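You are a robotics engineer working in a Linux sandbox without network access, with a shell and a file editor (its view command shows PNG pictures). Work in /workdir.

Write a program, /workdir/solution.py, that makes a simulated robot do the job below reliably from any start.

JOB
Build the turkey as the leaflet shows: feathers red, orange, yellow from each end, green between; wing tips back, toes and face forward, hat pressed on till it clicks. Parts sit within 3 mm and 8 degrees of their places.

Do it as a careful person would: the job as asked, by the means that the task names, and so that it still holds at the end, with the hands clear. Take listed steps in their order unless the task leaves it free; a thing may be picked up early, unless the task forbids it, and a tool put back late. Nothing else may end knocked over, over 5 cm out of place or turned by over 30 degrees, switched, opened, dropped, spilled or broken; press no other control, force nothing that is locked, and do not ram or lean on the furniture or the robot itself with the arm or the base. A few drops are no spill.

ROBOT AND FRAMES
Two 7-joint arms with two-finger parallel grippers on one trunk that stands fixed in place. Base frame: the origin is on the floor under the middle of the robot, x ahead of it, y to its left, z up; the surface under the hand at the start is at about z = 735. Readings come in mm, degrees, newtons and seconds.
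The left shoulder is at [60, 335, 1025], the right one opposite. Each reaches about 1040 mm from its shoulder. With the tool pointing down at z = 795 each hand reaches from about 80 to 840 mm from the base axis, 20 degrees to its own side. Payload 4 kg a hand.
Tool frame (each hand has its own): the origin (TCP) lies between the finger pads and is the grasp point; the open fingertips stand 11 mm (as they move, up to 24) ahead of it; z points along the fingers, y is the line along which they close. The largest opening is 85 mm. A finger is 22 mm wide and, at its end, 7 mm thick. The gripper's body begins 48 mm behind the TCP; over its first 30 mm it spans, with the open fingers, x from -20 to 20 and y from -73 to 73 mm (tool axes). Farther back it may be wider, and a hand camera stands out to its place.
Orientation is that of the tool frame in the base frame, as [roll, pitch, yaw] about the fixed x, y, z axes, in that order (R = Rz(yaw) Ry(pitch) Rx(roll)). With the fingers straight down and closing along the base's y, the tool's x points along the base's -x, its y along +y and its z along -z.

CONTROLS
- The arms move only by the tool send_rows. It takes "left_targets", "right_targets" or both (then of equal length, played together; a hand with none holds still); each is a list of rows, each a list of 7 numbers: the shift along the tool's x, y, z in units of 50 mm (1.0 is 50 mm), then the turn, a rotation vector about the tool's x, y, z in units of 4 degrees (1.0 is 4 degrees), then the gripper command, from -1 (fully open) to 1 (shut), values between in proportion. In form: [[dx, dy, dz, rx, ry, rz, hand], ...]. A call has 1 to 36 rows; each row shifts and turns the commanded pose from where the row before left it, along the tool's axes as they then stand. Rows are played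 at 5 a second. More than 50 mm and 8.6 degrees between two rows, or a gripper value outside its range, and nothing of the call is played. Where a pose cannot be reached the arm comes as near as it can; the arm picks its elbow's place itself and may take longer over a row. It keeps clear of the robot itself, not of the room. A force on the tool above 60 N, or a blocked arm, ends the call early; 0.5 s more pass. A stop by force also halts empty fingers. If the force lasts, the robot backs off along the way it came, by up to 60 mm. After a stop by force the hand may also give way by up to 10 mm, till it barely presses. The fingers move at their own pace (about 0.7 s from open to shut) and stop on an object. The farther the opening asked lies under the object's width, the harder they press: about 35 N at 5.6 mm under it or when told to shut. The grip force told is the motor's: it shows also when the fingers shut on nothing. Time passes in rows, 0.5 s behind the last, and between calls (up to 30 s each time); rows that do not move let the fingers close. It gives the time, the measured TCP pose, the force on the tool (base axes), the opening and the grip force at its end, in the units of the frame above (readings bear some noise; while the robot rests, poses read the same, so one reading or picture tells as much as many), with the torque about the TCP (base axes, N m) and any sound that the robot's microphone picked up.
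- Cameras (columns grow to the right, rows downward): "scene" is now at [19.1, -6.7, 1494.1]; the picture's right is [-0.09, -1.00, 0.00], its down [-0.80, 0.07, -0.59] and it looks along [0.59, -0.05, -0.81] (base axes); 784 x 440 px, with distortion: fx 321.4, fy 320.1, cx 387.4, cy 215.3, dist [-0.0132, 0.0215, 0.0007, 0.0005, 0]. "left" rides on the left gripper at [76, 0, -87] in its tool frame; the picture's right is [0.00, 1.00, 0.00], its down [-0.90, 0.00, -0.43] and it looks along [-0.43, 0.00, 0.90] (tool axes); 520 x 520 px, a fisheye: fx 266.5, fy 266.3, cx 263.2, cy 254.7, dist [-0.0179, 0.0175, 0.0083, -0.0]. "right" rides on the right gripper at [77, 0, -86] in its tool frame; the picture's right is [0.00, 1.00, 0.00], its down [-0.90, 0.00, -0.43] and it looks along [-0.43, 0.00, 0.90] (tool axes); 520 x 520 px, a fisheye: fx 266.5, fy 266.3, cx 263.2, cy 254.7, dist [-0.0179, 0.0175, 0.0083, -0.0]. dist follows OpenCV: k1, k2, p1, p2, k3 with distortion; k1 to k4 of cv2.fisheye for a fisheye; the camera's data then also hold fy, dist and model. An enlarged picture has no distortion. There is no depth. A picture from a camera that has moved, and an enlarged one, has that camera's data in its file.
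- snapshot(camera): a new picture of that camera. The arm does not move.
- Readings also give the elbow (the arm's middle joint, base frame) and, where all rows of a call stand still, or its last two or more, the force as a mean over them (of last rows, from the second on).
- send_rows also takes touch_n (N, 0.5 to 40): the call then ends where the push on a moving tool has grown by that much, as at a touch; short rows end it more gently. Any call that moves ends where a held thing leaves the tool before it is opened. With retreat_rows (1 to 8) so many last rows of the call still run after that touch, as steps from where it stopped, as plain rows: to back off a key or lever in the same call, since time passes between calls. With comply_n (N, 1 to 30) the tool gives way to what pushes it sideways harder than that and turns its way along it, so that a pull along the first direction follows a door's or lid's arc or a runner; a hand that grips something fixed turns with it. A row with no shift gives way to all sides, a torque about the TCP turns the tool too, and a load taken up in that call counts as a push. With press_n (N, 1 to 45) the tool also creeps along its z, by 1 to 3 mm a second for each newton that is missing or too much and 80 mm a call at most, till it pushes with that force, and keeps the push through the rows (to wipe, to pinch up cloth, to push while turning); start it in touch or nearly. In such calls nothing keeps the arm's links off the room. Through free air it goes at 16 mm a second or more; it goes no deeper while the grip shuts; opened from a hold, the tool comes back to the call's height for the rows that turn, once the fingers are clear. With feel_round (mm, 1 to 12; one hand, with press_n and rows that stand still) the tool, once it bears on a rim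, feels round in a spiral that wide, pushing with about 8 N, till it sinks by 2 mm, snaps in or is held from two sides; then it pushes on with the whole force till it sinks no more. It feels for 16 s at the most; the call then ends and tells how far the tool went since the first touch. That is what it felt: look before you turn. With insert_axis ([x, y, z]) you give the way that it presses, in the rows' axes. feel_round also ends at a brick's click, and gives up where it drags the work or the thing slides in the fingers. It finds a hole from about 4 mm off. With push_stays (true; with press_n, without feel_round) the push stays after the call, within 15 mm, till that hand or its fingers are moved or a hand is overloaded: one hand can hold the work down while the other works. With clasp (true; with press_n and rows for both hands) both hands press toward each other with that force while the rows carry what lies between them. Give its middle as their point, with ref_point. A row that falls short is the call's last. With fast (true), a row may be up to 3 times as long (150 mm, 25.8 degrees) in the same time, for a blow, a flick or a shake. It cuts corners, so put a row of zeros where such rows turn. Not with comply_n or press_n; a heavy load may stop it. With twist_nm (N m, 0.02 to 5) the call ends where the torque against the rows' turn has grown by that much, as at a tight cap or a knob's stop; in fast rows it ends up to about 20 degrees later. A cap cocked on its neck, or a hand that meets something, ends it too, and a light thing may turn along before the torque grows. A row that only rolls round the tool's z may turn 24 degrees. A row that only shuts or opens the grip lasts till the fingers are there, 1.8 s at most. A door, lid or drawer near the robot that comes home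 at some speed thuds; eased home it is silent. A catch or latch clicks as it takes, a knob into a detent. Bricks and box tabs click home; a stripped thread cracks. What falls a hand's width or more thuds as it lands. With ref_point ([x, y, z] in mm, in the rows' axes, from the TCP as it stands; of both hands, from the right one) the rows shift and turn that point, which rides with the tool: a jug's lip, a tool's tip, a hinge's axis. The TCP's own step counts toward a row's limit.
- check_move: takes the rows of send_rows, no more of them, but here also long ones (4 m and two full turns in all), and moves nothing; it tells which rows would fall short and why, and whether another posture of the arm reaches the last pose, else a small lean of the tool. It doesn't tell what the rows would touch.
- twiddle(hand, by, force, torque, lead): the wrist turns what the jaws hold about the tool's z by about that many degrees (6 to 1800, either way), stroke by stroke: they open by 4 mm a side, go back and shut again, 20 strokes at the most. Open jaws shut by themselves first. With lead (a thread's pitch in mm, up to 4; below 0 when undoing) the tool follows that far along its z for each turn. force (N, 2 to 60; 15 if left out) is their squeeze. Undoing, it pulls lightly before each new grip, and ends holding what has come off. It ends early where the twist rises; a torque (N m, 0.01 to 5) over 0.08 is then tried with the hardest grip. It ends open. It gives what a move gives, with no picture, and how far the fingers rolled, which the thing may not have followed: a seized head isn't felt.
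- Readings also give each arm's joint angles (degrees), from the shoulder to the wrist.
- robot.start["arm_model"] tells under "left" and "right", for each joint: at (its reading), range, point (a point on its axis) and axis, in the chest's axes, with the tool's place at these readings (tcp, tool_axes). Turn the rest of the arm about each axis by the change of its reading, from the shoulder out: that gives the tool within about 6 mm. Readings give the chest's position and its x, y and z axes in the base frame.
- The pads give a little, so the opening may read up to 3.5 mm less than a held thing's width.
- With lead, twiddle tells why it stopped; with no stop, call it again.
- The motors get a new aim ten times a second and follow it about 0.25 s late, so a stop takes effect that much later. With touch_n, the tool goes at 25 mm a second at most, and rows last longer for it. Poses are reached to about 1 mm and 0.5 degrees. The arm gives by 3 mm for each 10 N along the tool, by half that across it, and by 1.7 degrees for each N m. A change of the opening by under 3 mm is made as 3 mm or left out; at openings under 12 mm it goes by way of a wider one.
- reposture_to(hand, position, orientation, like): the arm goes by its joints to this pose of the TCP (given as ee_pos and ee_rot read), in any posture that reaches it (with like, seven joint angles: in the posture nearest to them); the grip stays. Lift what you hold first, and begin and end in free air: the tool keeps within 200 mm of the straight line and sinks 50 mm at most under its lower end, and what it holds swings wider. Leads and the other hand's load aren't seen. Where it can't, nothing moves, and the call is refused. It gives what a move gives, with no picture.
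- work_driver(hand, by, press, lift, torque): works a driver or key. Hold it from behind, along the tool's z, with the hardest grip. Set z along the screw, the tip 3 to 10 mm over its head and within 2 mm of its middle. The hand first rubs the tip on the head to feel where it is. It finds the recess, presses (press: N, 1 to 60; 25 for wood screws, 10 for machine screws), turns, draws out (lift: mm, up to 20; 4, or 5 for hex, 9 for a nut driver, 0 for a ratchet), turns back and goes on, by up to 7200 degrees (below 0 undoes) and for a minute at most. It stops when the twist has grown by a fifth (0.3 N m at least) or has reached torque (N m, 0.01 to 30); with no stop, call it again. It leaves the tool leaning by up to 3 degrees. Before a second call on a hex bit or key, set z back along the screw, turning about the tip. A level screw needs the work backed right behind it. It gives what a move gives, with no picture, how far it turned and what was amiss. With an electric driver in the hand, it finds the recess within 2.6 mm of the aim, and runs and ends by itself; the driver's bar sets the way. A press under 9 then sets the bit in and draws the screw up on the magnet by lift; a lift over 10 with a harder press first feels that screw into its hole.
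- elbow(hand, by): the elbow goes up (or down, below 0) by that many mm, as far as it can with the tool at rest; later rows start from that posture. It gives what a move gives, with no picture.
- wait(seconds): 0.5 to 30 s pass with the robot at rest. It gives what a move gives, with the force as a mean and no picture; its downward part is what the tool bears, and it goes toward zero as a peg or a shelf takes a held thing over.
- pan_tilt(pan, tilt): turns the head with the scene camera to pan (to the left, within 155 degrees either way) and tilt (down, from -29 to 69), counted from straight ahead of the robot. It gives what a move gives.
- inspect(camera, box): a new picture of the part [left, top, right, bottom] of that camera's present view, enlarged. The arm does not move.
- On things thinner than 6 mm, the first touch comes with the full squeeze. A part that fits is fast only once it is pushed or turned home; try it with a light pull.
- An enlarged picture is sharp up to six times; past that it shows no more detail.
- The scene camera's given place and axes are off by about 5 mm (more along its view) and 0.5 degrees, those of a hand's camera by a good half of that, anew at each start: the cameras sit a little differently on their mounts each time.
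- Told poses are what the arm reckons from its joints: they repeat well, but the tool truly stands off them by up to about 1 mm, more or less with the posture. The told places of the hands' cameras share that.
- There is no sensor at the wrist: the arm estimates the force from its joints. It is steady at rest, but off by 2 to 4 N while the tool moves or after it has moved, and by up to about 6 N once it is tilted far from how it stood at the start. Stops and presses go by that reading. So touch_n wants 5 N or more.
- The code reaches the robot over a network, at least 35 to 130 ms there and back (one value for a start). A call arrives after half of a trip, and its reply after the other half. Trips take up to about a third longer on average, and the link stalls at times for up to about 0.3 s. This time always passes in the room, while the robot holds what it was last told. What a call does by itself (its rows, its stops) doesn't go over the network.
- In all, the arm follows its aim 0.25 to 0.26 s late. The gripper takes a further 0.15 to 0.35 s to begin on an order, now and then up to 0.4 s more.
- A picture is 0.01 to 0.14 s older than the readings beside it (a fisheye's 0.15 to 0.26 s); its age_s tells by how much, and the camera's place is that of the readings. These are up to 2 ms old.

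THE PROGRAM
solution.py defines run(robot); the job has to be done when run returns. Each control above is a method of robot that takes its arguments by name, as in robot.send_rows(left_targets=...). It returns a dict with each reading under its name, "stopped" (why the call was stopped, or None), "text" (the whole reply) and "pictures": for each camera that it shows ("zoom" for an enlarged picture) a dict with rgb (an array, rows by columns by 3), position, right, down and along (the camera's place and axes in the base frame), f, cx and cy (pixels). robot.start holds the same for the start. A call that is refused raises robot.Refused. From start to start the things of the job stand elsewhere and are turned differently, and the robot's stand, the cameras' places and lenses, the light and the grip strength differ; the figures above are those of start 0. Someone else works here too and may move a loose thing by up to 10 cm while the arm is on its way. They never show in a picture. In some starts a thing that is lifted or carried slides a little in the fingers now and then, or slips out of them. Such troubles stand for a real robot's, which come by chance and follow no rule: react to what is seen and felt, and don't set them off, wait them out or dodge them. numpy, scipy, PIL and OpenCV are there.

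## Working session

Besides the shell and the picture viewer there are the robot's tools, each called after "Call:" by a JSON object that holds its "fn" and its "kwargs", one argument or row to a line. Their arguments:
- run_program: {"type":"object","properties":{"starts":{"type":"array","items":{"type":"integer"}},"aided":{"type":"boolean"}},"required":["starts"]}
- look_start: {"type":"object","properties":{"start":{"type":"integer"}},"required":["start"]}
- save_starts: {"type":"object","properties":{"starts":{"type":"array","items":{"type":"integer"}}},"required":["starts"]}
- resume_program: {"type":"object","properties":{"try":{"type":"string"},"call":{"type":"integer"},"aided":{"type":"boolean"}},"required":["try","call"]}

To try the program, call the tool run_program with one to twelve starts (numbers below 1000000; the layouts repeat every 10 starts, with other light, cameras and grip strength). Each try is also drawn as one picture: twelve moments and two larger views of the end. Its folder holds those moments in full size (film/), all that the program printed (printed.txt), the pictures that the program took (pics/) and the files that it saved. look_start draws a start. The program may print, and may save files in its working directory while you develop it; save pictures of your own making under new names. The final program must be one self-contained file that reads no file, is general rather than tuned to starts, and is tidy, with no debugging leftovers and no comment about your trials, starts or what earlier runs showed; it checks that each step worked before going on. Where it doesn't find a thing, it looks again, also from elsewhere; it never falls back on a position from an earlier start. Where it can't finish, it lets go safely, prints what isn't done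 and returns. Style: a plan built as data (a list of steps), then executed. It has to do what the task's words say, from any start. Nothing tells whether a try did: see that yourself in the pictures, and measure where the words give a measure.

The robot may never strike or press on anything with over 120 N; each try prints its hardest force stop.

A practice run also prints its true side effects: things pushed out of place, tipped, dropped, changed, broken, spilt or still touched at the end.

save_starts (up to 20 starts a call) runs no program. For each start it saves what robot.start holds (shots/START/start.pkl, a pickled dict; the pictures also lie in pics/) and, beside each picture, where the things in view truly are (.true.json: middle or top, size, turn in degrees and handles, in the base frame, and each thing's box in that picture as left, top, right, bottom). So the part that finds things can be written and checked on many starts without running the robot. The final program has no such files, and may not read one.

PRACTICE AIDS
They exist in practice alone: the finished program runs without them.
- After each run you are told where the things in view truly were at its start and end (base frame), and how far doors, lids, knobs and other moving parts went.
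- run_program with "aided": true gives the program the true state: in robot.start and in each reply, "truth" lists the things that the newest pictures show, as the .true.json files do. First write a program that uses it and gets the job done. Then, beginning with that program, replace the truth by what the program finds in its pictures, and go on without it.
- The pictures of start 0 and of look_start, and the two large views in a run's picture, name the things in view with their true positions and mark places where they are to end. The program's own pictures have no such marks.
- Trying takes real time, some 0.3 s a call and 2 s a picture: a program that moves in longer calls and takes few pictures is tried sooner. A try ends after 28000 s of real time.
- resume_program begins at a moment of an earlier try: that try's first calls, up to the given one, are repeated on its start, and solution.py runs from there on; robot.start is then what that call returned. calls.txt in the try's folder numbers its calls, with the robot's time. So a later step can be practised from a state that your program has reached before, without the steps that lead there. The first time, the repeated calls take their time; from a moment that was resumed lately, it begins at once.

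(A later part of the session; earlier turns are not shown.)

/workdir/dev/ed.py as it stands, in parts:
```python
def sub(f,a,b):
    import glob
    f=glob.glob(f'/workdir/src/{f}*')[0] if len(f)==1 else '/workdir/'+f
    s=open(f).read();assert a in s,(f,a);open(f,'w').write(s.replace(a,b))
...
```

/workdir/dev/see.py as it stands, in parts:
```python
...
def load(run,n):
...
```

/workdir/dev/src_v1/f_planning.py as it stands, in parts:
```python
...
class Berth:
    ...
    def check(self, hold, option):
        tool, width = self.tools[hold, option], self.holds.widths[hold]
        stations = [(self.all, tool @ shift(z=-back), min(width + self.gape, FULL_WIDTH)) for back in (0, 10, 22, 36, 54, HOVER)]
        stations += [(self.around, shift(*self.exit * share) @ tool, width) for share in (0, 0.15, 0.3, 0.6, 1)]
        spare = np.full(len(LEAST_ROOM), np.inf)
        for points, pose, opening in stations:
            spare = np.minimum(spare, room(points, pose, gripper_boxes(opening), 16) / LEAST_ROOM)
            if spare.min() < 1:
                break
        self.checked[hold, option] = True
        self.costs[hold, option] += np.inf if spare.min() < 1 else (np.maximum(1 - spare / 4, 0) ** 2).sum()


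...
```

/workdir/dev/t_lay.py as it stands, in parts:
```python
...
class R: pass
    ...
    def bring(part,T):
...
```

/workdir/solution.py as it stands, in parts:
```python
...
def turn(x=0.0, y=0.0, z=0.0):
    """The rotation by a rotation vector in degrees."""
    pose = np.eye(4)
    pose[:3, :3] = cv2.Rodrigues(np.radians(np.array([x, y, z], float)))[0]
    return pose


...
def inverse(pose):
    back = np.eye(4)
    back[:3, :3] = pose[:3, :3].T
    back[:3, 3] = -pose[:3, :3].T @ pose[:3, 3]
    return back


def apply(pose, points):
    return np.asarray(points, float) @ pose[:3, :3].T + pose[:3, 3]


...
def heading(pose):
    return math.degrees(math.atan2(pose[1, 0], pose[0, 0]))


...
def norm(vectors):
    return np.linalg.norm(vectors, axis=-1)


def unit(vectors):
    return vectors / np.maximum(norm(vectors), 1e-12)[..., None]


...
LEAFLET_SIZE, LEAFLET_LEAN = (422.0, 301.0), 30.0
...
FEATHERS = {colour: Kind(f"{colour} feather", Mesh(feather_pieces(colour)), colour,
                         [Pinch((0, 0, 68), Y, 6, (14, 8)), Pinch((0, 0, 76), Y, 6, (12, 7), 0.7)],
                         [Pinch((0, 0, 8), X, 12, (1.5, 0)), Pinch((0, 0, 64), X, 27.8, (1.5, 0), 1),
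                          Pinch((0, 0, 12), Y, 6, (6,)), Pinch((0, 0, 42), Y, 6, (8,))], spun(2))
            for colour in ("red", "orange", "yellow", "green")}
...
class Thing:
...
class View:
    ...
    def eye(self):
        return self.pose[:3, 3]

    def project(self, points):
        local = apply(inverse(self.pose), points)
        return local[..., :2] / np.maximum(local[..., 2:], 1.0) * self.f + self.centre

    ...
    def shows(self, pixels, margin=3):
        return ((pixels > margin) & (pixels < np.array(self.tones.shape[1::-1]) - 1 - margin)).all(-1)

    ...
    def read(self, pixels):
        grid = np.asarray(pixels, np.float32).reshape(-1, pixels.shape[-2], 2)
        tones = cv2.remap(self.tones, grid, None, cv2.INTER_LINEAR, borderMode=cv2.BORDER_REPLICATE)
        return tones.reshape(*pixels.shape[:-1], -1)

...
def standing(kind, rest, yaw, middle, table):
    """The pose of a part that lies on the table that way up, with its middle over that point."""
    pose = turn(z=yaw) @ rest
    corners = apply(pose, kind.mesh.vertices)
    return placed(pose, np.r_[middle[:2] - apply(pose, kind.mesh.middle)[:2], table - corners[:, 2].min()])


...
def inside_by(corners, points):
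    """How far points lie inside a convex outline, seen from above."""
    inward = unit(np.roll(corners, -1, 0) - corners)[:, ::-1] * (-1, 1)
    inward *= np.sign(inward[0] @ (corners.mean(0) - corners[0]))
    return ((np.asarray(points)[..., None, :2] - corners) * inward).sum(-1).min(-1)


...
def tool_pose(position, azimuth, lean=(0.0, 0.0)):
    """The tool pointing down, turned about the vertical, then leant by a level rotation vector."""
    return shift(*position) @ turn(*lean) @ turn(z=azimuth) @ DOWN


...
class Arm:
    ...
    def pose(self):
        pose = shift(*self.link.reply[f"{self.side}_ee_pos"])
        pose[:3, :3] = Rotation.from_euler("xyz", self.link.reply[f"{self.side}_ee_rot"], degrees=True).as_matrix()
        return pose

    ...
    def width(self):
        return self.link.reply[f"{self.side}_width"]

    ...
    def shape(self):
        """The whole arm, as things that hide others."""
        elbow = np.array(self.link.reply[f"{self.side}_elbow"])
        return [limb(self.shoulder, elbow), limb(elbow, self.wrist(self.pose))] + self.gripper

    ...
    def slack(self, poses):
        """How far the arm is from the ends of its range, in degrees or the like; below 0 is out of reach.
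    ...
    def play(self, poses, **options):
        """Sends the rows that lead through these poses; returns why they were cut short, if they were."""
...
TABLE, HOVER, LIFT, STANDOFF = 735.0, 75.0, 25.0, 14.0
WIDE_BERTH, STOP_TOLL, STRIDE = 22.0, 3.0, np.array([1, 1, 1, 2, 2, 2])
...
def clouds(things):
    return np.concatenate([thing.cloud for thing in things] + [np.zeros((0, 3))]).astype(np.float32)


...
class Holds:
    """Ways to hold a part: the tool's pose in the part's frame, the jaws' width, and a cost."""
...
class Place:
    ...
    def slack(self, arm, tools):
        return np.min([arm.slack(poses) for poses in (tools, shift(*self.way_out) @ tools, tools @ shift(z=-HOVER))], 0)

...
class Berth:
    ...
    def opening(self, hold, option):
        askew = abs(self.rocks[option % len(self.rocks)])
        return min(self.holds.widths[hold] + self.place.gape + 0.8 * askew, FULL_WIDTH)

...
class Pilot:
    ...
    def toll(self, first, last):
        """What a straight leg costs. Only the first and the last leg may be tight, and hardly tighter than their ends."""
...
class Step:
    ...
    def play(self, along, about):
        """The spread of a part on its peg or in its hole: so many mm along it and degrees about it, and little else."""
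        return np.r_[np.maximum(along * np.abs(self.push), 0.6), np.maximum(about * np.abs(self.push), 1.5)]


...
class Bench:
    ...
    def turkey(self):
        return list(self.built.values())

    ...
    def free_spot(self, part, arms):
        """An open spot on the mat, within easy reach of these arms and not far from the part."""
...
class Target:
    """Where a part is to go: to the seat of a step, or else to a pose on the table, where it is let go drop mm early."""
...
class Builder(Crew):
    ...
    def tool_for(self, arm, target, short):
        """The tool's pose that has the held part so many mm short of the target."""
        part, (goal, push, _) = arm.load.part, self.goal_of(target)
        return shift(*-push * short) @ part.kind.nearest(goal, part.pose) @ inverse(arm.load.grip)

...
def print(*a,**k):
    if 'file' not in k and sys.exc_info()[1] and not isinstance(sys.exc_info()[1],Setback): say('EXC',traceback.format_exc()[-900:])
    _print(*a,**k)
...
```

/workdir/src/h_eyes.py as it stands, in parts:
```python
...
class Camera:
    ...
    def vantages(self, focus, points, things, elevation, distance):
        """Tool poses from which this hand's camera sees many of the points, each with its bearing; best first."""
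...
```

```bash
cd /workdir && cat src/k_builder.py
```

```text
# ----------------------------------------------------------------------------- doing the work

MOST_SETBACKS = 30


@dataclass
class Target:
    """Where a part is to go: to the seat of a step, or else to a pose on the table, where it is let go drop mm early."""
    step: Step = None
    pose: np.ndarray = None
    drop: float = 0.0


class Builder(Crew):
    """Carries out the steps of the plan."""

    # --- choosing how to move a part

    def goal_of(self, target):
        """The part's pose when it is let go, the direction in which it gets there, and from how far."""
        if not target.step:
            return shift(z=target.drop) @ target.pose, -UP, 0.0
        step, seat = target.step, self.bench.seat_of(target.step)
        push = seat[:3, :3] @ step.push
        return shift(*-push * step.drop) @ seat, push, step.depth - step.drop

    def origin(self, part):
        return Place(part.kind, part.pose, self.bench.way_out(part), PICK_GAPE, self.bench.without(part))

    def destination(self, part, target):
        goal, push, depth = self.goal_of(target)
        return Place(part.kind, goal, -push * (depth + FIRST_LOOK), RELEASE_GAPE, self.bench.without(part))

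    def berth(self, arm, part, target, holds):
        return Berth(arm, self.destination(part, target), holds, -self.bench.site[:3, 1] * bool(target.step))

    def direct(self, part, target):
        """The grasps of the best single carry to the target, or None."""
        holds, origin = holds_of(part.kind), self.origin(part)
        berths = [self.berth(arm, part, target, holds) for arm in self.arms]
        for rocks in ((0,), (-14, -7, 7, 14)):
            found = [best_carry(Berth(berth.arm, origin, holds, rocks=rocks), berth, 16) for berth in berths]
            if any(found):
                return min(filter(None, found), key=cost_of)
        return None

    def stopover(self, part, target, limit):
        """The best stop on the table from which one carry gets to the target, with the grasps that get there.

        With no target, it is the stop at which the part stands most nearly upright.
        """
        kind, best = part.kind, None
        holds = holds_of(kind, not (target and part.upright))
        rests = [(rest, 3.0 * (firmness > 30 and not part.upright)) for rest, firmness in kind.rests
                 if firmness > 6.5 and (not target or tilt(rest) < 1)]
        finals = [self.berth(arm, part, target, holds_of(kind)) for arm in self.arms] if target else [None]
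        for arm in self.arms:
            source = Berth(arm, self.origin(part), holds, rocks=(0, -7, 7, -14, 14))
            for final, (rest, drop) in itertools.product(finals, rests if np.isfinite(source.costs).any() else []):
                spot = self.bench.free_spot(part, (arm, final.arm) if final else self.arms)
                for yaw in yaws_of(kind, rest, 30):
                    stop = Target(pose=standing(kind, rest, yaw, spot, TABLE), drop=drop)
                    rest_of_way = tilt(rest) / 6 if gap(kind, part.pose, stop.pose)[1] > 55 else np.inf
                    if final:
                        place = Place(kind, stop.pose, UP * LIFT, PICK_GAPE, self.bench.without(part))
                        onward = best_carry(Berth(final.arm, place, final.holds), final, limit)
                        rest_of_way = cost_of(onward) if onward else np.inf
                    if grasps := rest_of_way < limit and best_carry(source, self.berth(arm, part, stop, holds),
                                                                    limit - rest_of_way):
                        best, limit = (stop, grasps), cost_of(grasps) + rest_of_way - 0.2
        return best

    def handover(self, part, target):
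        """The grasps with which one hand passes the part to the other, which takes it to the target; or None."""
        found = []
        for giver, taker in itertools.permutations(self.arms):
            source = Berth(giver, self.origin(part), holds_of(part.kind, True))
            found.append(best_handover(source, self.berth(taker, part, target, holds_of(part.kind)),
                                       self.bench.free_spot(part, self.arms), self.bench.without(part)))
        return min(filter(None, found), key=cost_of, default=None)

    def next_leg(self, part, target):
        """Where to take the part next on its way to the target, and the grasps for that; None if no grasp gets at it."""
        grasps = self.direct(part, target)
        cost = cost_of(grasps) if grasps else 30
        if leg := cost > 8 and self.stopover(part, target, cost - 5):
            return leg
        if grasps := grasps or self.handover(part, target):
            return target, grasps
        if all(best_hold(self.berth(arm, part, target, holds_of(part.kind))) is None for arm in self.arms):
            raise Setback(f"there is no room for the hand at the {part.kind.name}'s place")
        return self.stopover(part, None, 50)

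    def best_drag(self, part):
        """The arm, the tool's pose with its shut tips on the part, and the shift that gets the part into the open."""
        body, others, boxes = part.cloud, clouds(self.bench.without(part)), gripper_boxes(0)
        centre, spot = body.mean(0)[:2], self.bench.free_spot(part, self.arms)
        top = np.r_[centre, body[np.argsort(norm(body[:, :2] - centre))[:len(body) // 8], 2].max()]
        hindrances, shares = cKDTree(others[others[:, 2] > body[:, 2].min() + 3]), np.linspace(0, 1, 8)
        ways = []
        for bearing, length in itertools.product(range(0, 360, 20), (60, 120)):
            way = apply(turn(z=bearing), length * X)
            gaps = [hindrances.query(body[::3] + share * way)[0].min() for share in shares]
            if min(gaps) > min(gaps[0] - 1, 8) and inside_by(self.bench.mat, top + way) > min(inside_by(self.bench.mat, top), 90):
                ways.append((norm(centre + way[:2] - spot) - 2 * min(gaps[-1], 80), way))
        tools = np.array([tool_pose(top, azimuth, apply(turn(z=bearing), lean * X)[:2]) @ shift(z=-fingertip(0))
                          for lean in (8, 20, 35, 50) for bearing in range(0, 360, 30) for azimuth in range(0, 360, 30)])
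        for (_, way), arm in itertools.product(sorted(ways, key=lambda way: way[0]), self.arms):
            slack = np.min([arm.slack(shift(*step) @ tools) for step in (0 * way, 30 * UP, way, way + 30 * UP)], 0)
            for tool in tools[(slack > 2) & (height(tools, boxes).min(1) > 0)]:
                if all(room(others, shift(*share * way) @ tool, boxes, 6).min() > 4 for share in shares):
                    return arm, tool, way
        raise Lost(part, "can't be got at where it lies")

    # --- taking parts

    def take(self, part, grasp, tool):
        """Comes down on the part from where the hand hovers, and shuts the jaws on it."""
        arm = grasp.arm
        self.travel(arm, tool @ shift(z=-HOVER), alone=False)
        arm.move(tool @ shift(z=-25), tool, pace=0.3, touch_n=10)
        gape = arm.opening
        arm.open_to(0)
        if abs(arm.width - grasp.width + 0.5) > 3:
            arm.open_to(gape)
            raise Setback(f"the jaws did not shut squarely on the {part.kind.name}")
        askew = gap(part.kind, part.pose, tool @ grasp.grip)[1]
        arm.load = Load(part, grasp.grip, grasp.width, 0.4 + askew / 2)

    def pick(self, part, grasp):
        """Takes the part from where it lies; False if it turns out to lie so that it needs another grasp."""
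        arm, expected = grasp.arm, part.pose
        arm.opening = grasp.opening
        self.travel(arm, grasp.tool @ shift(z=-HOVER))
        self.locate(arm, part)
        tool, place = part.pose @ inverse(expected) @ grasp.tool, self.origin(part)
        if norm(difference(grasp.tool, tool)) > 22 or not place.admits(arm, tool, grasp.width, grasp.opening, 0.7):
            return False
        self.take(part, grasp, tool)
        if part in self.bench.rack:
            self.bench.rack.remove(part)
        arm.move(shift(*place.way_out) @ arm.pose, pace=0.3)
        return True

    def drag(self, part):
        """Slides a part that no grasp gets at into the open, under the fingertips."""
        arm, tool, way = self.best_drag(part)
        arm.opening = 0
        self.travel(arm, shift(z=30) @ tool)
        arm.play(arm.glide(arm.pose, shift(z=-8) @ tool, 0.1), touch_n=6)
        arm.play(arm.glide(arm.pose, shift(*way) @ arm.pose, 0.2), press_n=7, insert_axis=(-UP @ tool[:3, :3]).tolist())
        arm.move(shift(*way + 30 * UP) @ tool, pace=0.4)
        part.pose = shift(*way) @ part.pose

    def gauge(self, arm, focus, at_turkey):
        """Finds how the held part sits in the jaws, and where the turkey stands; whether they both show."""
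        load = arm.load
        views, scene = self.views_of(arm, focus)
        shown = self.measure(load.part, views, scene, arm.pose @ shift(z=12), (2, 0.3, 2, load.skew, 3, load.skew),
                             (5, 0.3, 5, load.skew, 9, load.skew), at_turkey)
        tell_apart(load.part, views, scene)
        load.grip = inverse(arm.pose) @ load.part.pose
        return shown > SEEN and (not at_turkey or support(joined(self.bench.turkey), views, scene) > SEEN)

    def hand_over(self, give, take):
        giver, taker, part = give.arm, take.arm, give.arm.load.part
        self.travel(giver, give.tool)
        if not self.gauge(giver, part.middle, False):
            raise Setback(f"the {part.kind.name} does not show in the hand")

        def taking():
            return part.kind.nearest(part.pose, take.tool @ take.grip) @ inverse(take.grip)

        taker.opening = min(take.width + PICK_GAPE, FULL_WIDTH)
        self.travel(taker, taking() @ shift(z=-HOVER), alone=False)
        shown = self.measure(part, *self.views_of(taker, part.middle), giver.pose @ shift(z=12),
                             (2, 2, 2, 1, 2, 1), (5, 1, 5, 1, 9, 1), False)
        if shown < SEEN or not hands_clear(give, take, inverse(giver.pose) @ taking(), 2):
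            raise Setback(f"the {part.kind.name} can't be passed from hand to hand")
        self.take(part, take, taking())
        self.release(giver)
        self.park(giver)

    # --- placing parts

    def tool_for(self, arm, target, short):
        """The tool's pose that has the held part so many mm short of the target."""
        part, (goal, push, _) = arm.load.part, self.goal_of(target)
        return shift(*-push * short) @ part.kind.nearest(goal, part.pose) @ inverse(arm.load.grip)

    def line_up(self, arm, target):
        """Brings the held part just short of the target, by eye; the table will level a part that hangs askew."""
        part = arm.load.part
        for _ in range(5):
            goal, push, depth = self.goal_of(target)
            if not self.gauge(arm, (goal[:3, 3] - push * depth + part.middle) / 2, bool(target.step)):
                raise Setback(f"the {part.kind.name} or its place does not show as it should")
            wanted = self.tool_for(arm, target, depth + STANDOFF)
            off = difference(arm.pose, wanted)
            if norm(off[:3]) < 4 and norm(off[3:]) < 3:
                return
            place, width = self.destination(part, target), arm.load.width
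            if not place.admits(arm, self.tool_for(arm, target, 0), width, width + RELEASE_GAPE, 0.1):
                raise Setback(f"the {part.kind.name} has shifted too far in the fingers")
            self.travel(arm, wanted, alone=False)
            if not target.step:
                return
        raise Setback(f"the {part.kind.name} does not line up")

    def push(self, arm, target, start):
        """Pushes the held part from start mm short of the target till it is there or meets something.

        Gives how far short it is then. A push from the side may shove the turkey along, so that is checked by eye.
        """
        _, direction, _ = self.goal_of(target)
        arm.play([self.tool_for(arm, target, short) for short in np.linspace(start, -1, int(start / 2) + 3)[1:]], touch_n=8)
        if direction[2] > -0.98 and not self.gauge(arm, arm.load.part.middle, True):
            return np.inf
        return direction @ (self.tool_for(arm, target, 0)[:3, 3] - arm.pose[:3, 3])

    def insert(self, arm, target):
        """Lines the held part up and pushes it home; if it catches, backs out and looks again, also from the side."""
        goal, direction, depth = self.goal_of(target)
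        may_tap = bool(target.step and target.step.mouth)
        for attempt in range(4):
            if target.step and (attempt or may_tap):
                point = apply(goal, target.step.mouth) if may_tap else goal[:3, 3]
                self.second_eye(arm, point - direction * depth, self.tool_for(arm, target, 0))
            self.line_up(arm, target)
            lined_up = self.tool_for(arm, target, depth + STANDOFF)
            arm.move(self.tool_for(arm, target, depth + 4), pace=0.3)
            short = self.push(arm, target, depth + 4)
            if 2.5 < short < depth - 5:
                short = self.push(arm, target, short)
            if short < (2.5 if target.step and not may_tap else 9):
                return
            arm.move(lined_up, pace=0.3)
        raise Setback(f"the {arm.load.part.kind.name} does not go in")

    def press(self, arm, target, clicks):
        """Presses the held part on, harder and harder, till one more click than so many has been heard."""
        axis = self.goal_of(target)[1] @ arm.pose[:3, :3]
        for force in (15, 30, 45):
            if self.link.clicks == clicks:
                arm.play([arm.pose] * 8, press_n=force, insert_axis=axis.tolist())
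        if self.link.clicks == clicks:
            arm.move(self.tool_for(arm, target, target.step.depth + STANDOFF), pace=0.3)
            raise Setback(f"the {target.step.name} did not click")
        self.bench.clicked.add(target.step)

    def release(self, arm):
        arm.load = None
        arm.open_to(arm.width + RELEASE_GAPE)
        arm.move(arm.pose @ shift(z=-0.7 * HOVER), pace=0.4)

    def put_down(self, arm):
        """Sets what the arm holds on an open spot, however it sits in the fingers, and lets go."""
        load, kind = arm.load, arm.load.part.kind
        spot, holds = self.bench.free_spot(load.part, [arm]), Holds(inverse(load.grip)[None], np.array([load.width]), np.zeros(1))
        lowered = shift(z=TABLE - load.part.cloud[:, 2].min()) @ arm.pose
        options = [(40.0, placed(lowered, np.r_[spot, lowered[2, 3]]))]
        for (rest, firmness), lift in itertools.product(kind.rests, (0, 4)):
            for yaw in yaws_of(kind, rest, 30):
                place = Place(kind, standing(kind, rest, yaw, spot, TABLE + lift), UP * LIFT, RELEASE_GAPE, [])
                grasp = Berth(arm, place, holds).grasp(0)
                options.append((grasp.cost + lift + 30 / firmness + tilt(rest) / 30, grasp.tool))
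        tool = min(options, key=lambda option: option[0])[1]
        try:
            self.travel(arm, shift(z=70) @ tool)
        except Blocked:
            tool = lowered
        arm.play(arm.glide(arm.pose, tool, 0.1), touch_n=7)
        load.part.pose = shift(z=TABLE - load.part.cloud[:, 2].min()) @ load.part.pose
        self.release(arm)

    def bring(self, part, target):
        """Gets the part to the target, by way of stops on the table or the other hand if need be; gives the arm."""
        for _ in range(10):
            leg, grasps = self.next_leg(part, target) or (None, None)
            if not leg:
                self.drag(part)
            elif self.pick(part, grasps[0]):
                if len(grasps) > 2:
                    self.hand_over(*grasps[1:3])
                arm, clicks, (_, direction, depth) = grasps[-1].arm, self.link.clicks, self.goal_of(leg)
                self.travel(arm, shift(*-direction * (depth + FIRST_LOOK)) @ grasps[-1].tool)
                self.insert(arm, leg)
                if leg.step and leg.step.clicks:
                    self.press(arm, leg, clicks)
                if not leg.step:
                    part.pose = leg.pose
                self.release(arm)
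                if leg is target:
                    return arm
        raise Setback(f"no hold gets the {part.kind.name} to its place")

    def tap(self, part, step):
        """Pushes a part that hangs short of its seat home, with a fingertip on either side of the peg; gives the arm."""
        seat, straddle = self.bench.seat_of(step), 14
        direction, point = seat[:3, :3] @ step.push, apply(seat, step.mouth)
        tips, around = gripper_kinds(straddle)[0].mesh.vertices, clouds(self.bench.without(part))
        options = []
        for arm, flip, roll, lean in itertools.product(self.arms, (0, 180), (0, 20, 35), (30, 45)):
            tool = seat @ turn(x=roll) @ turn(y=-lean * step.push[0]) @ turn(z=flip) @ DOWN
            ahead = apply(tool, tips) @ direction
            tool = shift(*point + direction - apply(tool, tips[ahead > ahead.max() - 0.4]).mean(0)) @ tool
            slack = min(arm.slack(tool), arm.slack(tool @ shift(z=-HOVER)))
            options.append((min(slack / 2, room(around, tool, gripper_boxes(straddle)).min()), arm, tool))
        _, arm, tool = max(options, key=lambda option: option[0])
        before = shift(*-direction * (step.depth + STANDOFF)) @ tool
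        arm.opening = straddle
        self.travel(arm, before)
        arm.play(arm.glide(before, tool, 0.07), touch_n=8)
        arm.move(shift(*-direction * 10) @ tool, shift(*-direction * 10) @ tool @ shift(z=-0.7 * HOVER), pace=0.4)
        return arm

    # --- the steps

    def check(self, arm, part, step):
        """Finds how a part that was just let go sits on the turkey."""
        views, scene = self.views_of(arm, part.middle)
        frame = part.kind.nearest(part.pose, self.bench.seat_of(step))
        if self.measure(part, views, scene, frame, step.play(1.5, 3), step.play(5, 8), True) < SEEN:
            raise Lost(part, "does not show at its place")
        tell_apart(part, views, scene)

    def lay_log(self, log):
        """Clears the site and sets the log down there."""
        bench = self.bench
        for part in bench.in_the_way(bench.site):
            if part in bench.loose and part not in bench.rack:
                arm = min(self.arms[::-1], key=lambda arm: norm(part.middle - arm.shoulder) > 650)
                self.bring(part, Target(pose=standing(part.kind, np.eye(4), heading(part.pose), bench.free_spot(part, [arm]), TABLE)))
        arm = self.bring(log, Target(pose=bench.site))
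        self.locate(arm, log)
        self.tie_head(arm, log)

    def seated(self, part, step):
        short, beside, angle = self.bench.misfit(part, step)
        return math.hypot(short, beside) < 2.5 and angle < 6.5

    def hangs(self, part, step):
        """Whether a part is on its peg, and could be pushed farther on."""
        short, beside, angle = self.bench.misfit(part, step)
        return step.mouth and 1.1 < short < step.depth and beside < 4 and angle < 15

    def build_in(self, part, step):
        """Brings a part to its seat unless it is there already, and finds how it sits."""
        if not (self.seated(part, step) or self.hangs(part, step)):
            arm = self.bring(part, Target(step))
            part.pose = shift(z=-step.drop) @ part.pose @ nudge(step.sag)
            self.check(arm, part, step)
        for _ in range(2):
            if self.hangs(part, step):
                arm = self.tap(part, step)
                part.pose = self.bench.seat_of(step) @ nudge(step.sag)
                self.check(arm, part, step)

    def do(self, step):
        """Carries out a step. A part that seems to sit badly counts as built until the turkey is looked over."""
        bench = self.bench
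        if not any(thing.kind is step.kind for thing in bench.loose) and not self.seek(step.kind):
            raise Missing(f"the {step.name} is nowhere to be seen")
        aim = (bench.seat_of(step) if step.host else bench.site)[:3, 3]
        part = min((thing for thing in bench.loose if thing.kind is step.kind),
                   key=lambda thing: (bench.step_under(thing) is not step, not thing.upright, norm(thing.middle - aim)))
        if not step.host:
            self.lay_log(part)
        elif not step.clicks:
            self.build_in(part, step)
        elif step not in bench.clicked:
            self.bring(part, Target(step))
        bench.loose.remove(part)
        bench.built[step.name] = part
        if step.host:
            part.pose = part.kind.nearest(part.pose, bench.seat_of(step))
            if not step.clicks and not self.seated(part, step):
                raise Setback(f"the {step.name} does not seem to sit well")

    def look_over(self):
        """Inspects the turkey. Parts that are amiss and can be got at count as not built; gives the names of the others."""
        bench, stuck = self.bench, []
        for step, part in reversed(self.inspect().items()):
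            if step in bench.clicked or step.under in bench.built or len(bench.carried_by(step.name)) > 1:
                stuck.append(step.name)
            else:
                bench.last_loss = bench.built.pop(step.name).middle
                bench.loose += [part] if part else []
        return stuck

    def free_hands(self):
        """Puts down whatever is held and takes both arms out of the way."""
        for arm in sorted(self.arms, key=lambda arm: bool(arm.load)):
            if arm.load:
                self.put_down(arm)
            elif not arm.parked and arm.slack(arm.pose @ shift(z=-50)) > 0:
                arm.play(arm.glide(arm.pose, arm.pose @ shift(z=-50), 0.4))
            self.park(arm)

    def recover(self):
        self.free_hands()
        for arm in self.arms:
            self.stow(arm)
        self.bench.review(self.overview())
        if len(self.bench.built) > 1:
            self.look_over()
        self.find_missing()

    def work(self):
        """Goes through the plan; gives the names of what is not as it should be.

        A step that meets with a setback is taken up again after the others of its picture, which may make room for it.
        """
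        setbacks, shaken, attempts = 0, False, dict.fromkeys(PLAN, 0)
        while setbacks < MOST_SETBACKS:
            try:
                if not self.bench or self.bench.site is None:
                    self.take_stock()
                elif shaken:
                    self.recover()
                shaken = False
                for step in sorted(PLAN, key=lambda step: (step.picture, attempts[step])):
                    if step.name not in self.bench.built:
                        attempts[step] += 1
                        self.do(step)
                stuck = self.look_over()
                if len(self.bench.built) == len(PLAN):
                    return stuck
            except (Setback, ValueError, IndexError, cv2.error) as setback:
                print(f"Setback: {setback}.")
                if isinstance(setback, Lost):
                    self.bench.forget(setback.part)
                shaken = True
            setbacks += 1
        return []


def run(robot):
    builder, amiss = Builder(robot), []
    try:
        amiss = builder.work()
    except Missing as reason:
        print(f"Stopped: {reason}.")
    finally:
        for _ in range(3):
            with contextlib.suppress(Setback):
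                builder.free_hands()
    amiss += [step.name for step in PLAN if not builder.bench or step.name not in builder.bench.built]
    print(f"Not done: {', '.join(amiss)}." if amiss else "The turkey is built.")
```

```bash
cd /workdir && grep -n -B3 -A2 '.\{121,\}' src/[d-j]*.py | cut -c1-170; cat dev/ed.py dev/mk.sh; for f in src/*.py; do echo "$f: head: $(head -2 $f | cut -c1-40 | tr '\n' '|')  tail: $(tail -3 $f | cut -c1-30 | tr '\n' '|')"; done
```

```text
src/d_vision.py-386-    half, (low, high) = LEAFLET_SIZE[0] / 2, np.sort(outline, 0)[[0, -1]]
src/d_vision.py-387-    plane = np.array(list(itertools.product(np.linspace(-half - 45, half + 45, 35), [0], range(-35, 90, 10))))
src/d_vision.py-388-    outside = np.where((abs(plane[:, 0]) > half) | (plane[:, 2] < 0), 1, -1)
src/d_vision.py:389:    spots = np.array(list(itertools.product(np.arange(low[0] + 300, high[0], 10), np.arange(low[1], high[1], 15), [table])))
src/d_vision.py-390-    found = []
src/d_vision.py-391-    for yaw in range(-110, -69, 4):
src/d_vision.py:392:        scores = mask.read(mask.project(apply(turn(z=yaw) @ turn(-LEAFLET_LEAN), plane) + spots[:, None]))[..., 0] @ outside
src/d_vision.py-393-        found.append((scores.max(), shift(*spots[scores.argmax()]) @ turn(z=yaw)))
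src/d_vision.py-394-    return max(found, key=lambda match: match[0])[1]
--
src/e_arm.py-165-        forearm = unit(span - ahead * base[..., None] - aside * height[..., None])
src/e_arm.py-166-        hinge = unit(np.cross(along, forearm))
src/e_arm.py-167-        rise = np.arcsin(ahead[..., 2]) + np.arctan2(height, base)
src/e_arm.py:168:        twist, bend = (np.arccos((a * b).sum(-1).clip(-1, 1)) for a, b in ((hinge, np.cross(ahead, aside)), (forearm, along)))
src/e_arm.py-169-        roll = np.arctan2((hinge * poses[..., :3, 0]).sum(-1), (hinge * poses[..., :3, 1]).sum(-1))
src/e_arm.py-170-        return Posture(reach, *np.degrees([rise, twist, bend, roll]))
--
src/e_arm.py-198-        effort, speeds = max(norm((last - first)[:3]) / 45, norm((last - first)[3:]) / 7.5) / pace, [0.35]
src/e_arm.py-199-        while sum(speeds) < effort:
src/e_arm.py-200-            speeds = [min(0.35 * (1 + min(k, len(speeds) - k)), 1.0) for k in range(len(speeds) + 1)]
src/e_arm.py:201:        return [tool_pose(row[:3], row[3], row[4:]) for row in first + np.outer(np.cumsum(speeds) / sum(speeds), last - first)]
src/e_arm.py-202-
src/e_arm.py-203-    def play(self, poses, **options):
--
src/f_planning.py-56-
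src/f_planning.py-57-    def __init__(self, kind, pose, way_out, gape, things):
src/f_planning.py-58-        self.kind, self.pose, self.way_out, self.gape = kind, pose, way_out, gape
src/f_planning.py:59:        self.around = clouds(thing for thing in things if norm(thing.middle - pose[:3, 3]) < 300 + thing.kind.mesh.radius)
src/f_planning.py-60-        self.all, self.things = np.r_[self.around, clouds([Thing(kind, pose)])], things
src/f_planning.py-61-
--
src/f_planning.py-82-
src/f_planning.py-83-@dataclass
src/f_planning.py-84-class Grasp:
src/f_planning.py:85:    """An arm's tool at a pose where the part, at grip in its frame, lies between jaws that shut from opening to width."""
src/f_planning.py-86-    arm: Arm
src/f_planning.py-87-    tool: np.ndarray
--
src/f_planning.py-112-            tools = self.tools[index]
src/f_planning.py-113-            slack = place.slack(arm, tools)
src/f_planning.py-114-            fits = (slack > 0) & (height(tools, gripper_boxes(width)) > 1.4 * LEAST_ROOM).all(1)
src/f_planning.py:115:            costs = (leans[index] / 35) ** 2 + 2 * np.exp(-slack.clip(0) / 8) + 4 * np.maximum(-tools[:, :3, 0] @ front, 0)
src/f_planning.py-116-            self.costs[index] = np.where(fits, costs + abs(np.array(rocks))[index[1] % len(rocks)] / 2, np.inf)
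src/f_planning.py-117-
--
src/f_planning.py-124-        option = self.costs[hold].argmin()
src/f_planning.py-125-        if self.checked[hold, option]:
src/f_planning.py-126-            return True
src/f_planning.py:127:        spare = self.place.spare(self.arm, self.tools[hold, option], self.holds.widths[hold], self.opening(hold, option), 1)
src/f_planning.py-128-        self.checked[hold, option] = True
src/f_planning.py-129-        self.costs[hold, option] += np.inf if spare.min() < 1 else (np.maximum(1 - spare / 4, 0) ** 2).sum()
--
src/f_planning.py-241-        return 0.03 + bool(self.arm.load) * (fall / 1300 + 0.4 * np.exp(-inside.clip(0) / (15 + 0.8 * fall)))
src/f_planning.py-242-
src/f_planning.py-243-    def toll(self, first, last):
src/f_planning.py:244:        """What a straight leg costs. Only the first and the last leg may be tight, and hardly tighter than their ends."""
src/f_planning.py-245-        poses = np.array([first] + self.arm.glide(first, last, 0.35))
src/f_planning.py-246-        tight = min([self.space(end) for end in (first, last) if end is self.start or end is self.goal], default=np.inf)
--
src/f_planning.py-256-        return STOP_TOLL + norm(way * STRIDE) * rates.mean()
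src/f_planning.py-257-
src/f_planning.py-258-    def waypoints(self, leanings):
src/f_planning.py:259:        """Free poses straight out from both ends, and on a grid, turned more like the goal the nearer they are to it."""
src/f_planning.py-260-        first, last = self.arm.course(self.start, self.goal)
src/f_planning.py-261-        poses = [pose for end in (self.start, self.goal) for out in (25, 55, 90, 140, 200)
--
src/f_planning.py-293-    def route(self):
src/f_planning.py-294-        """The stations on the way, ending with the goal."""
src/f_planning.py-295-        near = norm(difference(self.start, self.goal)) < 40
src/f_planning.py:296:        if self.toll(self.start, self.goal) < (np.inf if near else STOP_TOLL + 0.04 * norm((self.goal - self.start)[:3, 3])):
src/f_planning.py-297-            return [self.goal]
src/f_planning.py-298-        try:
--
src/h_eyes.py-27-        """The box of the plain picture in which these points show."""
src/h_eyes.py-28-        local = apply(inverse(self.carrier @ self.mount @ self.fix), points)
src/h_eyes.py-29-        angles = np.arctan2(norm(local[:, :2]), local[:, 2])
src/h_eyes.py:30:        pixels = unit(local[:, :2]) * (angles if self.arm else np.tan(angles))[:, None] * self.plain.f + self.plain.centre
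src/h_eyes.py-31-        size = np.array(self.plain.tones.shape[1::-1])
src/h_eyes.py-32-        border = 40 if self.arm else 0
--
src/h_eyes.py-55-        size = centre + f * np.max([(tile.tones.shape[1::-1] - tile.centre) / tile.f for tile in tiles], 0)
src/h_eyes.py-56-        sums = np.zeros((int(size[1]), int(size[0]), 4), np.float32)
src/h_eyes.py-57-        for tile in tiles:
src/h_eyes.py:58:            feathering = np.outer(*(np.minimum(np.arange(n), np.arange(n)[::-1]).clip(0, 40) for n in tile.tones.shape[:2]))
src/h_eyes.py-59-            layer = cv2.warpAffine(np.dstack([tile.tones, feathering.astype(np.float32)]),
src/h_eyes.py-60-                                   np.c_[np.eye(2) * f / tile.f, centre - tile.centre * f / tile.f], sums.shape[1::-1])
--
src/i_bench.py-108-            feathers = [Thing(FEATHERS["orange"], full.pose @ shift(x, y, RACK_FLOOR)) for x, y in RACK_SLOTS]
src/i_bench.py-109-            hues = [hue_of(feather, view, feathers) for feather in feathers]
src/i_bench.py-110-            colours = sorted(FEATHER_COLOURS, key=list(FEATHERS).index)
src/i_bench.py:111:            feathers = [Thing(FEATHERS[colour], feathers[index].pose) for index, colour in zip(np.argsort(hues), colours)]
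src/i_bench.py-112-            self.rack = [Thing(RACK, full.pose)] + feathers
src/i_bench.py-113-            self.loose += feathers
--
src/i_bench.py-209-        others = np.r_[clouds(self.without(part))[::5, :2], turkey[:, :2]]
src/i_bench.py-210-        space = np.minimum(cKDTree(others).query(spots)[0], inside_by(self.mat, spots) - 50) - part.kind.mesh.radius
src/i_bench.py-211-        reach = np.array([norm(spots - arm.shoulder[:2]) for arm in arms])
src/i_bench.py:212:        cost = np.maximum(90 - space, 0) / 10 + np.maximum(reach.max(0) - 600, 0) / 15 + np.maximum(400 - reach.min(0), 0) / 15
src/i_bench.py-213-        return spots[(cost + norm(spots - part.middle[:2]) / 300).argmin()]
src/i_bench.py-214-
--
src/j_crew.py-77-        return self.head.panorama(np.array(level(self.bench.mat, TABLE) + level(self.bench.mat, TABLE + 150)))
src/j_crew.py-78-
src/j_crew.py-79-    def vantages(self, focus, points, elevation, distance):
src/j_crew.py:80:        """The nearer arm that has a view of the points, and the poses from which it has; lower and farther if need be."""
src/j_crew.py-81-        for lower, farther in ((0, 0), (15, 40), (25, 120), (30, 240)):
src/j_crew.py-82-            for arm in sorted(self.arms, key=lambda arm: norm(focus - arm.shoulder)):
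--
src/j_crew.py-201-        if helper.parked:
src/j_crew.py-202-            points = clouds([arm.load.part] + self.bench.turkey)
src/j_crew.py-203-            things = self.bench.things + arm.gripper + [Thing(thing.kind, reached) for thing in arm.gripper]
src/j_crew.py:204:            for _, tool in self.cameras[helper].vantages(focus, points[norm(points - focus) < 24][::4], things, 25, 240):
src/j_crew.py-205-                apart = (helper.wrist(tool) - arm.wrist(arm.pose))[1] * helper.outward
src/j_crew.py-206-                if apart > 130:
--
src/j_crew.py-209-        return None
src/j_crew.py-210-
src/j_crew.py-211-    def inspect(self):
src/j_crew.py:212:        """Looks the turkey over from both sides. Gives the steps whose parts are amiss, with the parts still in sight."""
src/j_crew.py-213-        bench, views, amiss = self.bench, [], {}
src/j_crew.py-214-        log = bench.turkey[0].pose
def sub(f,a,b):
    import glob
    f=glob.glob(f'/workdir/src/{f}*')[0] if len(f)==1 else '/workdir/'+f
    s=open(f).read();assert a in s,(f,a);open(f,'w').write(s.replace(a,b))
def between(f,a,b,new):
    import glob
    f=glob.glob(f'/workdir/src/{f}*')[0] if len(f)==1 else '/workdir/'+f
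    s=open(f).read();i=s.index(a);j=s.index(b,i) if b else len(s);open(f,'w').write(s[:i]+new+s[j:])
#!/bin/bash
cd /workdir; cat src/*.py dev/debug.py $@ > solution.py; python -c "import ast;ast.parse(open('solution.py').read())"
src/a_geometry.py: head: """Builds the table turkey as its leafle||  tail:     return vectors / np.maximu|||
src/b_mesh.py: head: # --------------------------------------||  tail:         return points[np.uniqu|||
src/c_parts.py: head: # --------------------------------------|# Each part stands on z = 0 and faces -y|  tail:     return Thing(Kind(first.ki|||
src/d_vision.py: head: # --------------------------------------||  tail:     return ((np.asarray(points|||
src/e_arm.py: head: # --------------------------------------||  tail:         return self.reply|||
src/f_planning.py: head: # --------------------------------------||  tail:         return self.cheapest(w|||
src/g_leaflet.py: head: # --------------------------------------||  tail: ]|||
src/h_eyes.py: head: # --------------------------------------||  tail:     own = pixels[cast(view, pi|    _, red, yellow = np.median|    return math.atan2(yellow, |
src/i_bench.py: head: # --------------------------------------||  tail:         return spots[(cost + n|||
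src/j_crew.py: head: # --------------------------------------||  tail:         return amiss|||
src/k_builder.py: head: # --------------------------------------||  tail:                 builder.free_h|    amiss += [step.name for st|    print(f"Not done: {', '.jo|
```

```bash
cd /workdir && cp -r src dev/src_v6 && PYTHONPATH=dev python - <<'E'
from ed import *
sub('d',"""    spots = np.array(list(itertools.product(np.arange(low[0] + 300, high[0], 10), np.arange(low[1], high[1], 15), [table])))
""","""    xs, ys = np.arange(low[0] + 300, high[0], 10), np.arange(low[1], high[1], 15)
    spots = np.array(list(itertools.product(xs, ys, [table])))
""")
sub('d',"""        scores = mask.read(mask.project(apply(turn(z=yaw) @ turn(-LEAFLET_LEAN), plane) + spots[:, None]))[..., 0] @ outside
""","""        points = apply(turn(z=yaw) @ turn(-LEAFLET_LEAN), plane) + spots[:, None]
        scores = mask.read(mask.project(points))[..., 0] @ outside
""")
sub('e',"""        twist, bend = (np.arccos((a * b).sum(-1).clip(-1, 1)) for a, b in ((hinge, np.cross(ahead, aside)), (forearm, along)))
""","""        twist = np.arccos((hinge * np.cross(ahead, aside)).sum(-1).clip(-1, 1))
        bend = np.arccos((forearm * along).sum(-1).clip(-1, 1))
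""")
sub('e',"""        return [tool_pose(row[:3], row[3], row[4:]) for row in first + np.outer(np.cumsum(speeds) / sum(speeds), last - first)]
""","""        rows = first + np.outer(np.cumsum(speeds) / sum(speeds), last - first)
        return [tool_pose(row[:3], row[3], row[4:]) for row in rows]
""")
sub('f',"""        self.around = clouds(thing for thing in things if norm(thing.middle - pose[:3, 3]) < 300 + thing.kind.mesh.radius)
""","""        self.around = clouds(thing for thing in things
                             if norm(thing.middle - pose[:3, 3]) < 300 + thing.kind.mesh.radius)
""")
sub('f','''"""An arm's tool at a pose where the part, at grip in its frame, lies between jaws that shut from opening to width."""''',
 '''"""A pose of an arm's tool where the part, at grip in its frame, is between jaws that shut from opening to width."""''')
sub('f',"""            costs = (leans[index] / 35) ** 2 + 2 * np.exp(-slack.clip(0) / 8) + 4 * np.maximum(-tools[:, :3, 0] @ front, 0)
""","""            costs = (leans[index] / 35) ** 2 + 2 * np.exp(-slack.clip(0) / 8) + 4 * (-tools[:, :3, 0] @ front).clip(0)
""")
sub('f',"""        spare = self.place.spare(self.arm, self.tools[hold, option], self.holds.widths[hold], self.opening(hold, option), 1)
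""","""        tool, width = self.tools[hold, option], self.holds.widths[hold]
        spare = self.place.spare(self.arm, tool, width, self.opening(hold, option), 1)
""")
sub('f','''"""What a straight leg costs. Only the first and the last leg may be tight, and hardly tighter than their ends."""''',
 '''"""What a straight leg costs. Only the first and last legs may be tight, and hardly more so than their ends."""''')
sub('f','''"""Free poses straight out from both ends, and on a grid, turned more like the goal the nearer they are to it."""''',
 '''"""Free poses straight out from both ends, and on a grid, turned more like the goal the nearer they are."""''')
sub('f',"""        if self.toll(self.start, self.goal) < (np.inf if near else STOP_TOLL + 0.04 * norm((self.goal - self.start)[:3, 3])):
""","""        cheap = STOP_TOLL + 0.04 * norm((self.goal - self.start)[:3, 3])
        if self.toll(self.start, self.goal) < (np.inf if near else cheap):
""")
sub('h',"""        pixels = unit(local[:, :2]) * (angles if self.arm else np.tan(angles))[:, None] * self.plain.f + self.plain.centre
""","""        radii = self.plain.f * (angles if self.arm else np.tan(angles))
        pixels = unit(local[:, :2]) * radii[:, None] + self.plain.centre
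""")
sub('h',"""            feathering = np.outer(*(np.minimum(np.arange(n), np.arange(n)[::-1]).clip(0, 40) for n in tile.tones.shape[:2]))
""","""            ramps = [np.arange(length) for length in tile.tones.shape[:2]]
            feathering = np.outer(*(np.minimum(ramp, ramp[::-1]).clip(0, 40) for ramp in ramps))
""")
sub('i',"""            feathers = [Thing(FEATHERS[colour], feathers[index].pose) for index, colour in zip(np.argsort(hues), colours)]
""","""            feathers = [Thing(FEATHERS[colour], feathers[slot].pose) for slot, colour in zip(np.argsort(hues), colours)]
""")
sub('i',"""        cost = np.maximum(90 - space, 0) / 10 + np.maximum(reach.max(0) - 600, 0) / 15 + np.maximum(400 - reach.min(0), 0) / 15
""","""        cost = (90 - space).clip(0) / 10 + (reach.max(0) - 600).clip(0) / 15 + (400 - reach.min(0)).clip(0) / 15
""")
sub('j','''"""The nearer arm that has a view of the points, and the poses from which it has; lower and farther if need be."""''',
 '''"""The nearer arm that has a view of the points, and its poses for that; lower and farther if need be."""''')
sub('j',"""            points = clouds([arm.load.part] + self.bench.turkey)
""","""            points = clouds([arm.load.part] + self.bench.turkey)
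            near = points[norm(points - focus) < 24][::4]
""")
sub('j',"vantages(focus, points[norm(points - focus) < 24][::4], things, 25, 240)","vantages(focus, near, things, 25, 240)")
sub('j','''"""Looks the turkey over from both sides. Gives the steps whose parts are amiss, with the parts still in sight."""''',
 '''"""Looks the turkey over from both sides. Gives the steps that are amiss, each with its part if that shows."""''')
sub('k','''"""Where a part is to go: to the seat of a step, or else to a pose on the table, where it is let go drop mm early."""''',
 '''"""Where a part is to go: to the seat of a step, or to a pose on the table, where it is let go drop mm early."""''')
sub('k','''"""Where to take the part next on its way to the target, and the grasps for that; None if no grasp gets at it."""''',
 '''"""Where to take the part next on its way to the target, and by which grasps; None if no grasp gets at it."""''')
sub('k',"""        ways = []
        for bearing""","""        ways, margin = [], min(inside_by(self.bench.mat, top), 90)
        for bearing""")
sub('k',"inside_by(self.bench.mat, top + way) > min(inside_by(self.bench.mat, top), 90):","inside_by(self.bench.mat, top + way) > margin:")
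sub('k',"""                          for lean in (8, 20, 35, 50) for bearing in range(0, 360, 30) for azimuth in range(0, 360, 30)])""",
"""                          for lean in (8, 20, 35, 50)
                          for bearing, azimuth in itertools.product(range(0, 360, 30), repeat=2)])""")
sub('k',"""        arm.play([self.tool_for(arm, target, short) for short in np.linspace(start, -1, int(start / 2) + 3)[1:]], touch_n=8)
""","""        stages = np.linspace(start, -1, int(start / 2) + 3)[1:]
        arm.play([self.tool_for(arm, target, short) for short in stages], touch_n=8)
""")
sub('k',"""        spot, holds = self.bench.free_spot(load.part, [arm]), Holds(inverse(load.grip)[None], np.array([load.width]), np.zeros(1))
""","""        spot = self.bench.free_spot(load.part, [arm])
        holds = Holds(inverse(load.grip)[None], np.array([load.width]), np.zeros(1))
""")
sub('k',"""                self.bring(part, Target(pose=standing(part.kind, np.eye(4), heading(part.pose), bench.free_spot(part, [arm]), TABLE)))
""","""                spot = bench.free_spot(part, [arm])
                self.bring(part, Target(pose=standing(part.kind, np.eye(4), heading(part.pose), spot, TABLE)))
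""")
sub('k','''"""Inspects the turkey. Parts that are amiss and can be got at count as not built; gives the names of the others."""''',
 '''"""Inspects the turkey. Parts that are amiss and can be got at count as not built; names the others."""''')
open('/workdir/src/h_eyes.py','a').write('\n\n')
E
cat src/*.py > solution.py; grep -n '.\{121,\}' solution.py; python - <<'E'
import ast,builtins,re,collections
s=open('/workdir/solution.py').read()
t=ast.parse(s)
# names defined but used only once
names=collections.Counter(re.findall(r'[A-Za-z_]\w*',s))
defs=[n.name for n in ast.walk(t) if isinstance(n,(ast.FunctionDef,ast.ClassDef))]
print('unused defs',[d for d in defs if names[d]<2])
g=[x.id for n in t.body if isinstance(n,ast.Assign) for x in ast.walk(n.targets[0]) if isinstance(x,ast.Name)]
print('unused globals',[d for d in g if names[d]<2])
imp=[a.asname or a.name for n in t.body if isinstance(n,(ast.Import,ast.ImportFrom)) for a in n.names]
print('unused imports',[d for d in imp if names[d]<2])
top=[n.name for n in t.body if isinstance(n,(ast.FunctionDef,ast.ClassDef))]+g
print('dups',[k for k,v in collections.Counter(top).items() if v>1])
# unused locals
for f in ast.walk(t):
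    if isinstance(f,ast.FunctionDef):
        st={x.id for x in ast.walk(f) if isinstance(x,ast.Name) and isinstance(x.ctx,ast.Store)}|{a.arg for a in f.args.args}
        ld={x.id for x in ast.walk(f) if isinstance(x,ast.Name) and isinstance(x.ctx,ast.Load)}
        u=[x for x in st-ld if x not in('_','self')]
        if u: print(f.name,u)
# undefined names
import symtable
def walk(tb):
    for sy in tb.get_symbols():
        if sy.is_global() and sy.is_referenced() and sy.get_name() not in top+imp and not hasattr(builtins,sy.get_name()): print('undef',tb.get_name(),sy.get_name())
    for c in tb.get_children(): walk(c)
walk(symtable.symtable(s,'s','exec'))
E
head -30 solution.py; timeout 550 python dev/t_lay.py "[2]" | tail -5
```

```text
2351:        """Pushes a part that hangs short of its seat home, with a fingertip on either side of the peg; gives the arm."""
unused defs ['run']
unused globals []
unused imports []
dups []
undef top colour
undef top angle
undef top step
"""Builds the table turkey as its leaflet shows.

Every part is a small polygon model.  Parts are found by matching the models' edges to
camera pictures, carried over on paths that are checked against the arm's joints and the
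things on the table, lined up with their places by eye, and pushed home by feel.
Lengths are in mm, angles in degrees; a pose is a 4 x 4 matrix.
"""
import contextlib
import functools
import itertools
import math
import re
from dataclasses import dataclass, field, replace
from typing import NamedTuple

import cv2
import numpy as np
from scipy.sparse import csr_matrix
from scipy.sparse.csgraph import dijkstra
from scipy.spatial import ConvexHull, cKDTree
from scipy.spatial.distance import cdist
from scipy.spatial.transform import Rotation

# ----------------------------------------------------------------------------- poses

UP = np.array([0.0, 0.0, 1.0])


def shift(x=0.0, y=0.0, z=0.0):
    pose = np.eye(4)
2 [ 470. -110.] clear foot:r1 clear bead:r0 loce:r1 tack:l1 fe 1:r5 fe 7:l2 fe 2:r2 fe 6:l1 fe 3:l2 fe 5:l1 fe 4:l1 riot:r1 leot:r1 riad:r1 lead:r5>r1 body:r1 ring:r3 leng:r5 coar:r0 head:r12>r0 haat:r2 49s
empty [0.39 1.57] [1.54 4.  ] load [0.73 3.43] [1.31 6.  ]
```

```bash
cd /workdir && PYTHONPATH=dev python - <<'E'
from ed import *
sub('k','''"""Pushes a part that hangs short of its seat home, with a fingertip on either side of the peg; gives the arm."""''','''"""Pushes a part that hangs short of its seat home, a fingertip on either side of the peg; gives the arm."""''')
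E
cat src/*.py > solution.py; grep -c '.\{121,\}' solution.py; python -c "import solution"; df -h /workdir | tail -1
```

```text
0
/dev/vda        252G  3.5G   78G   5% /
```

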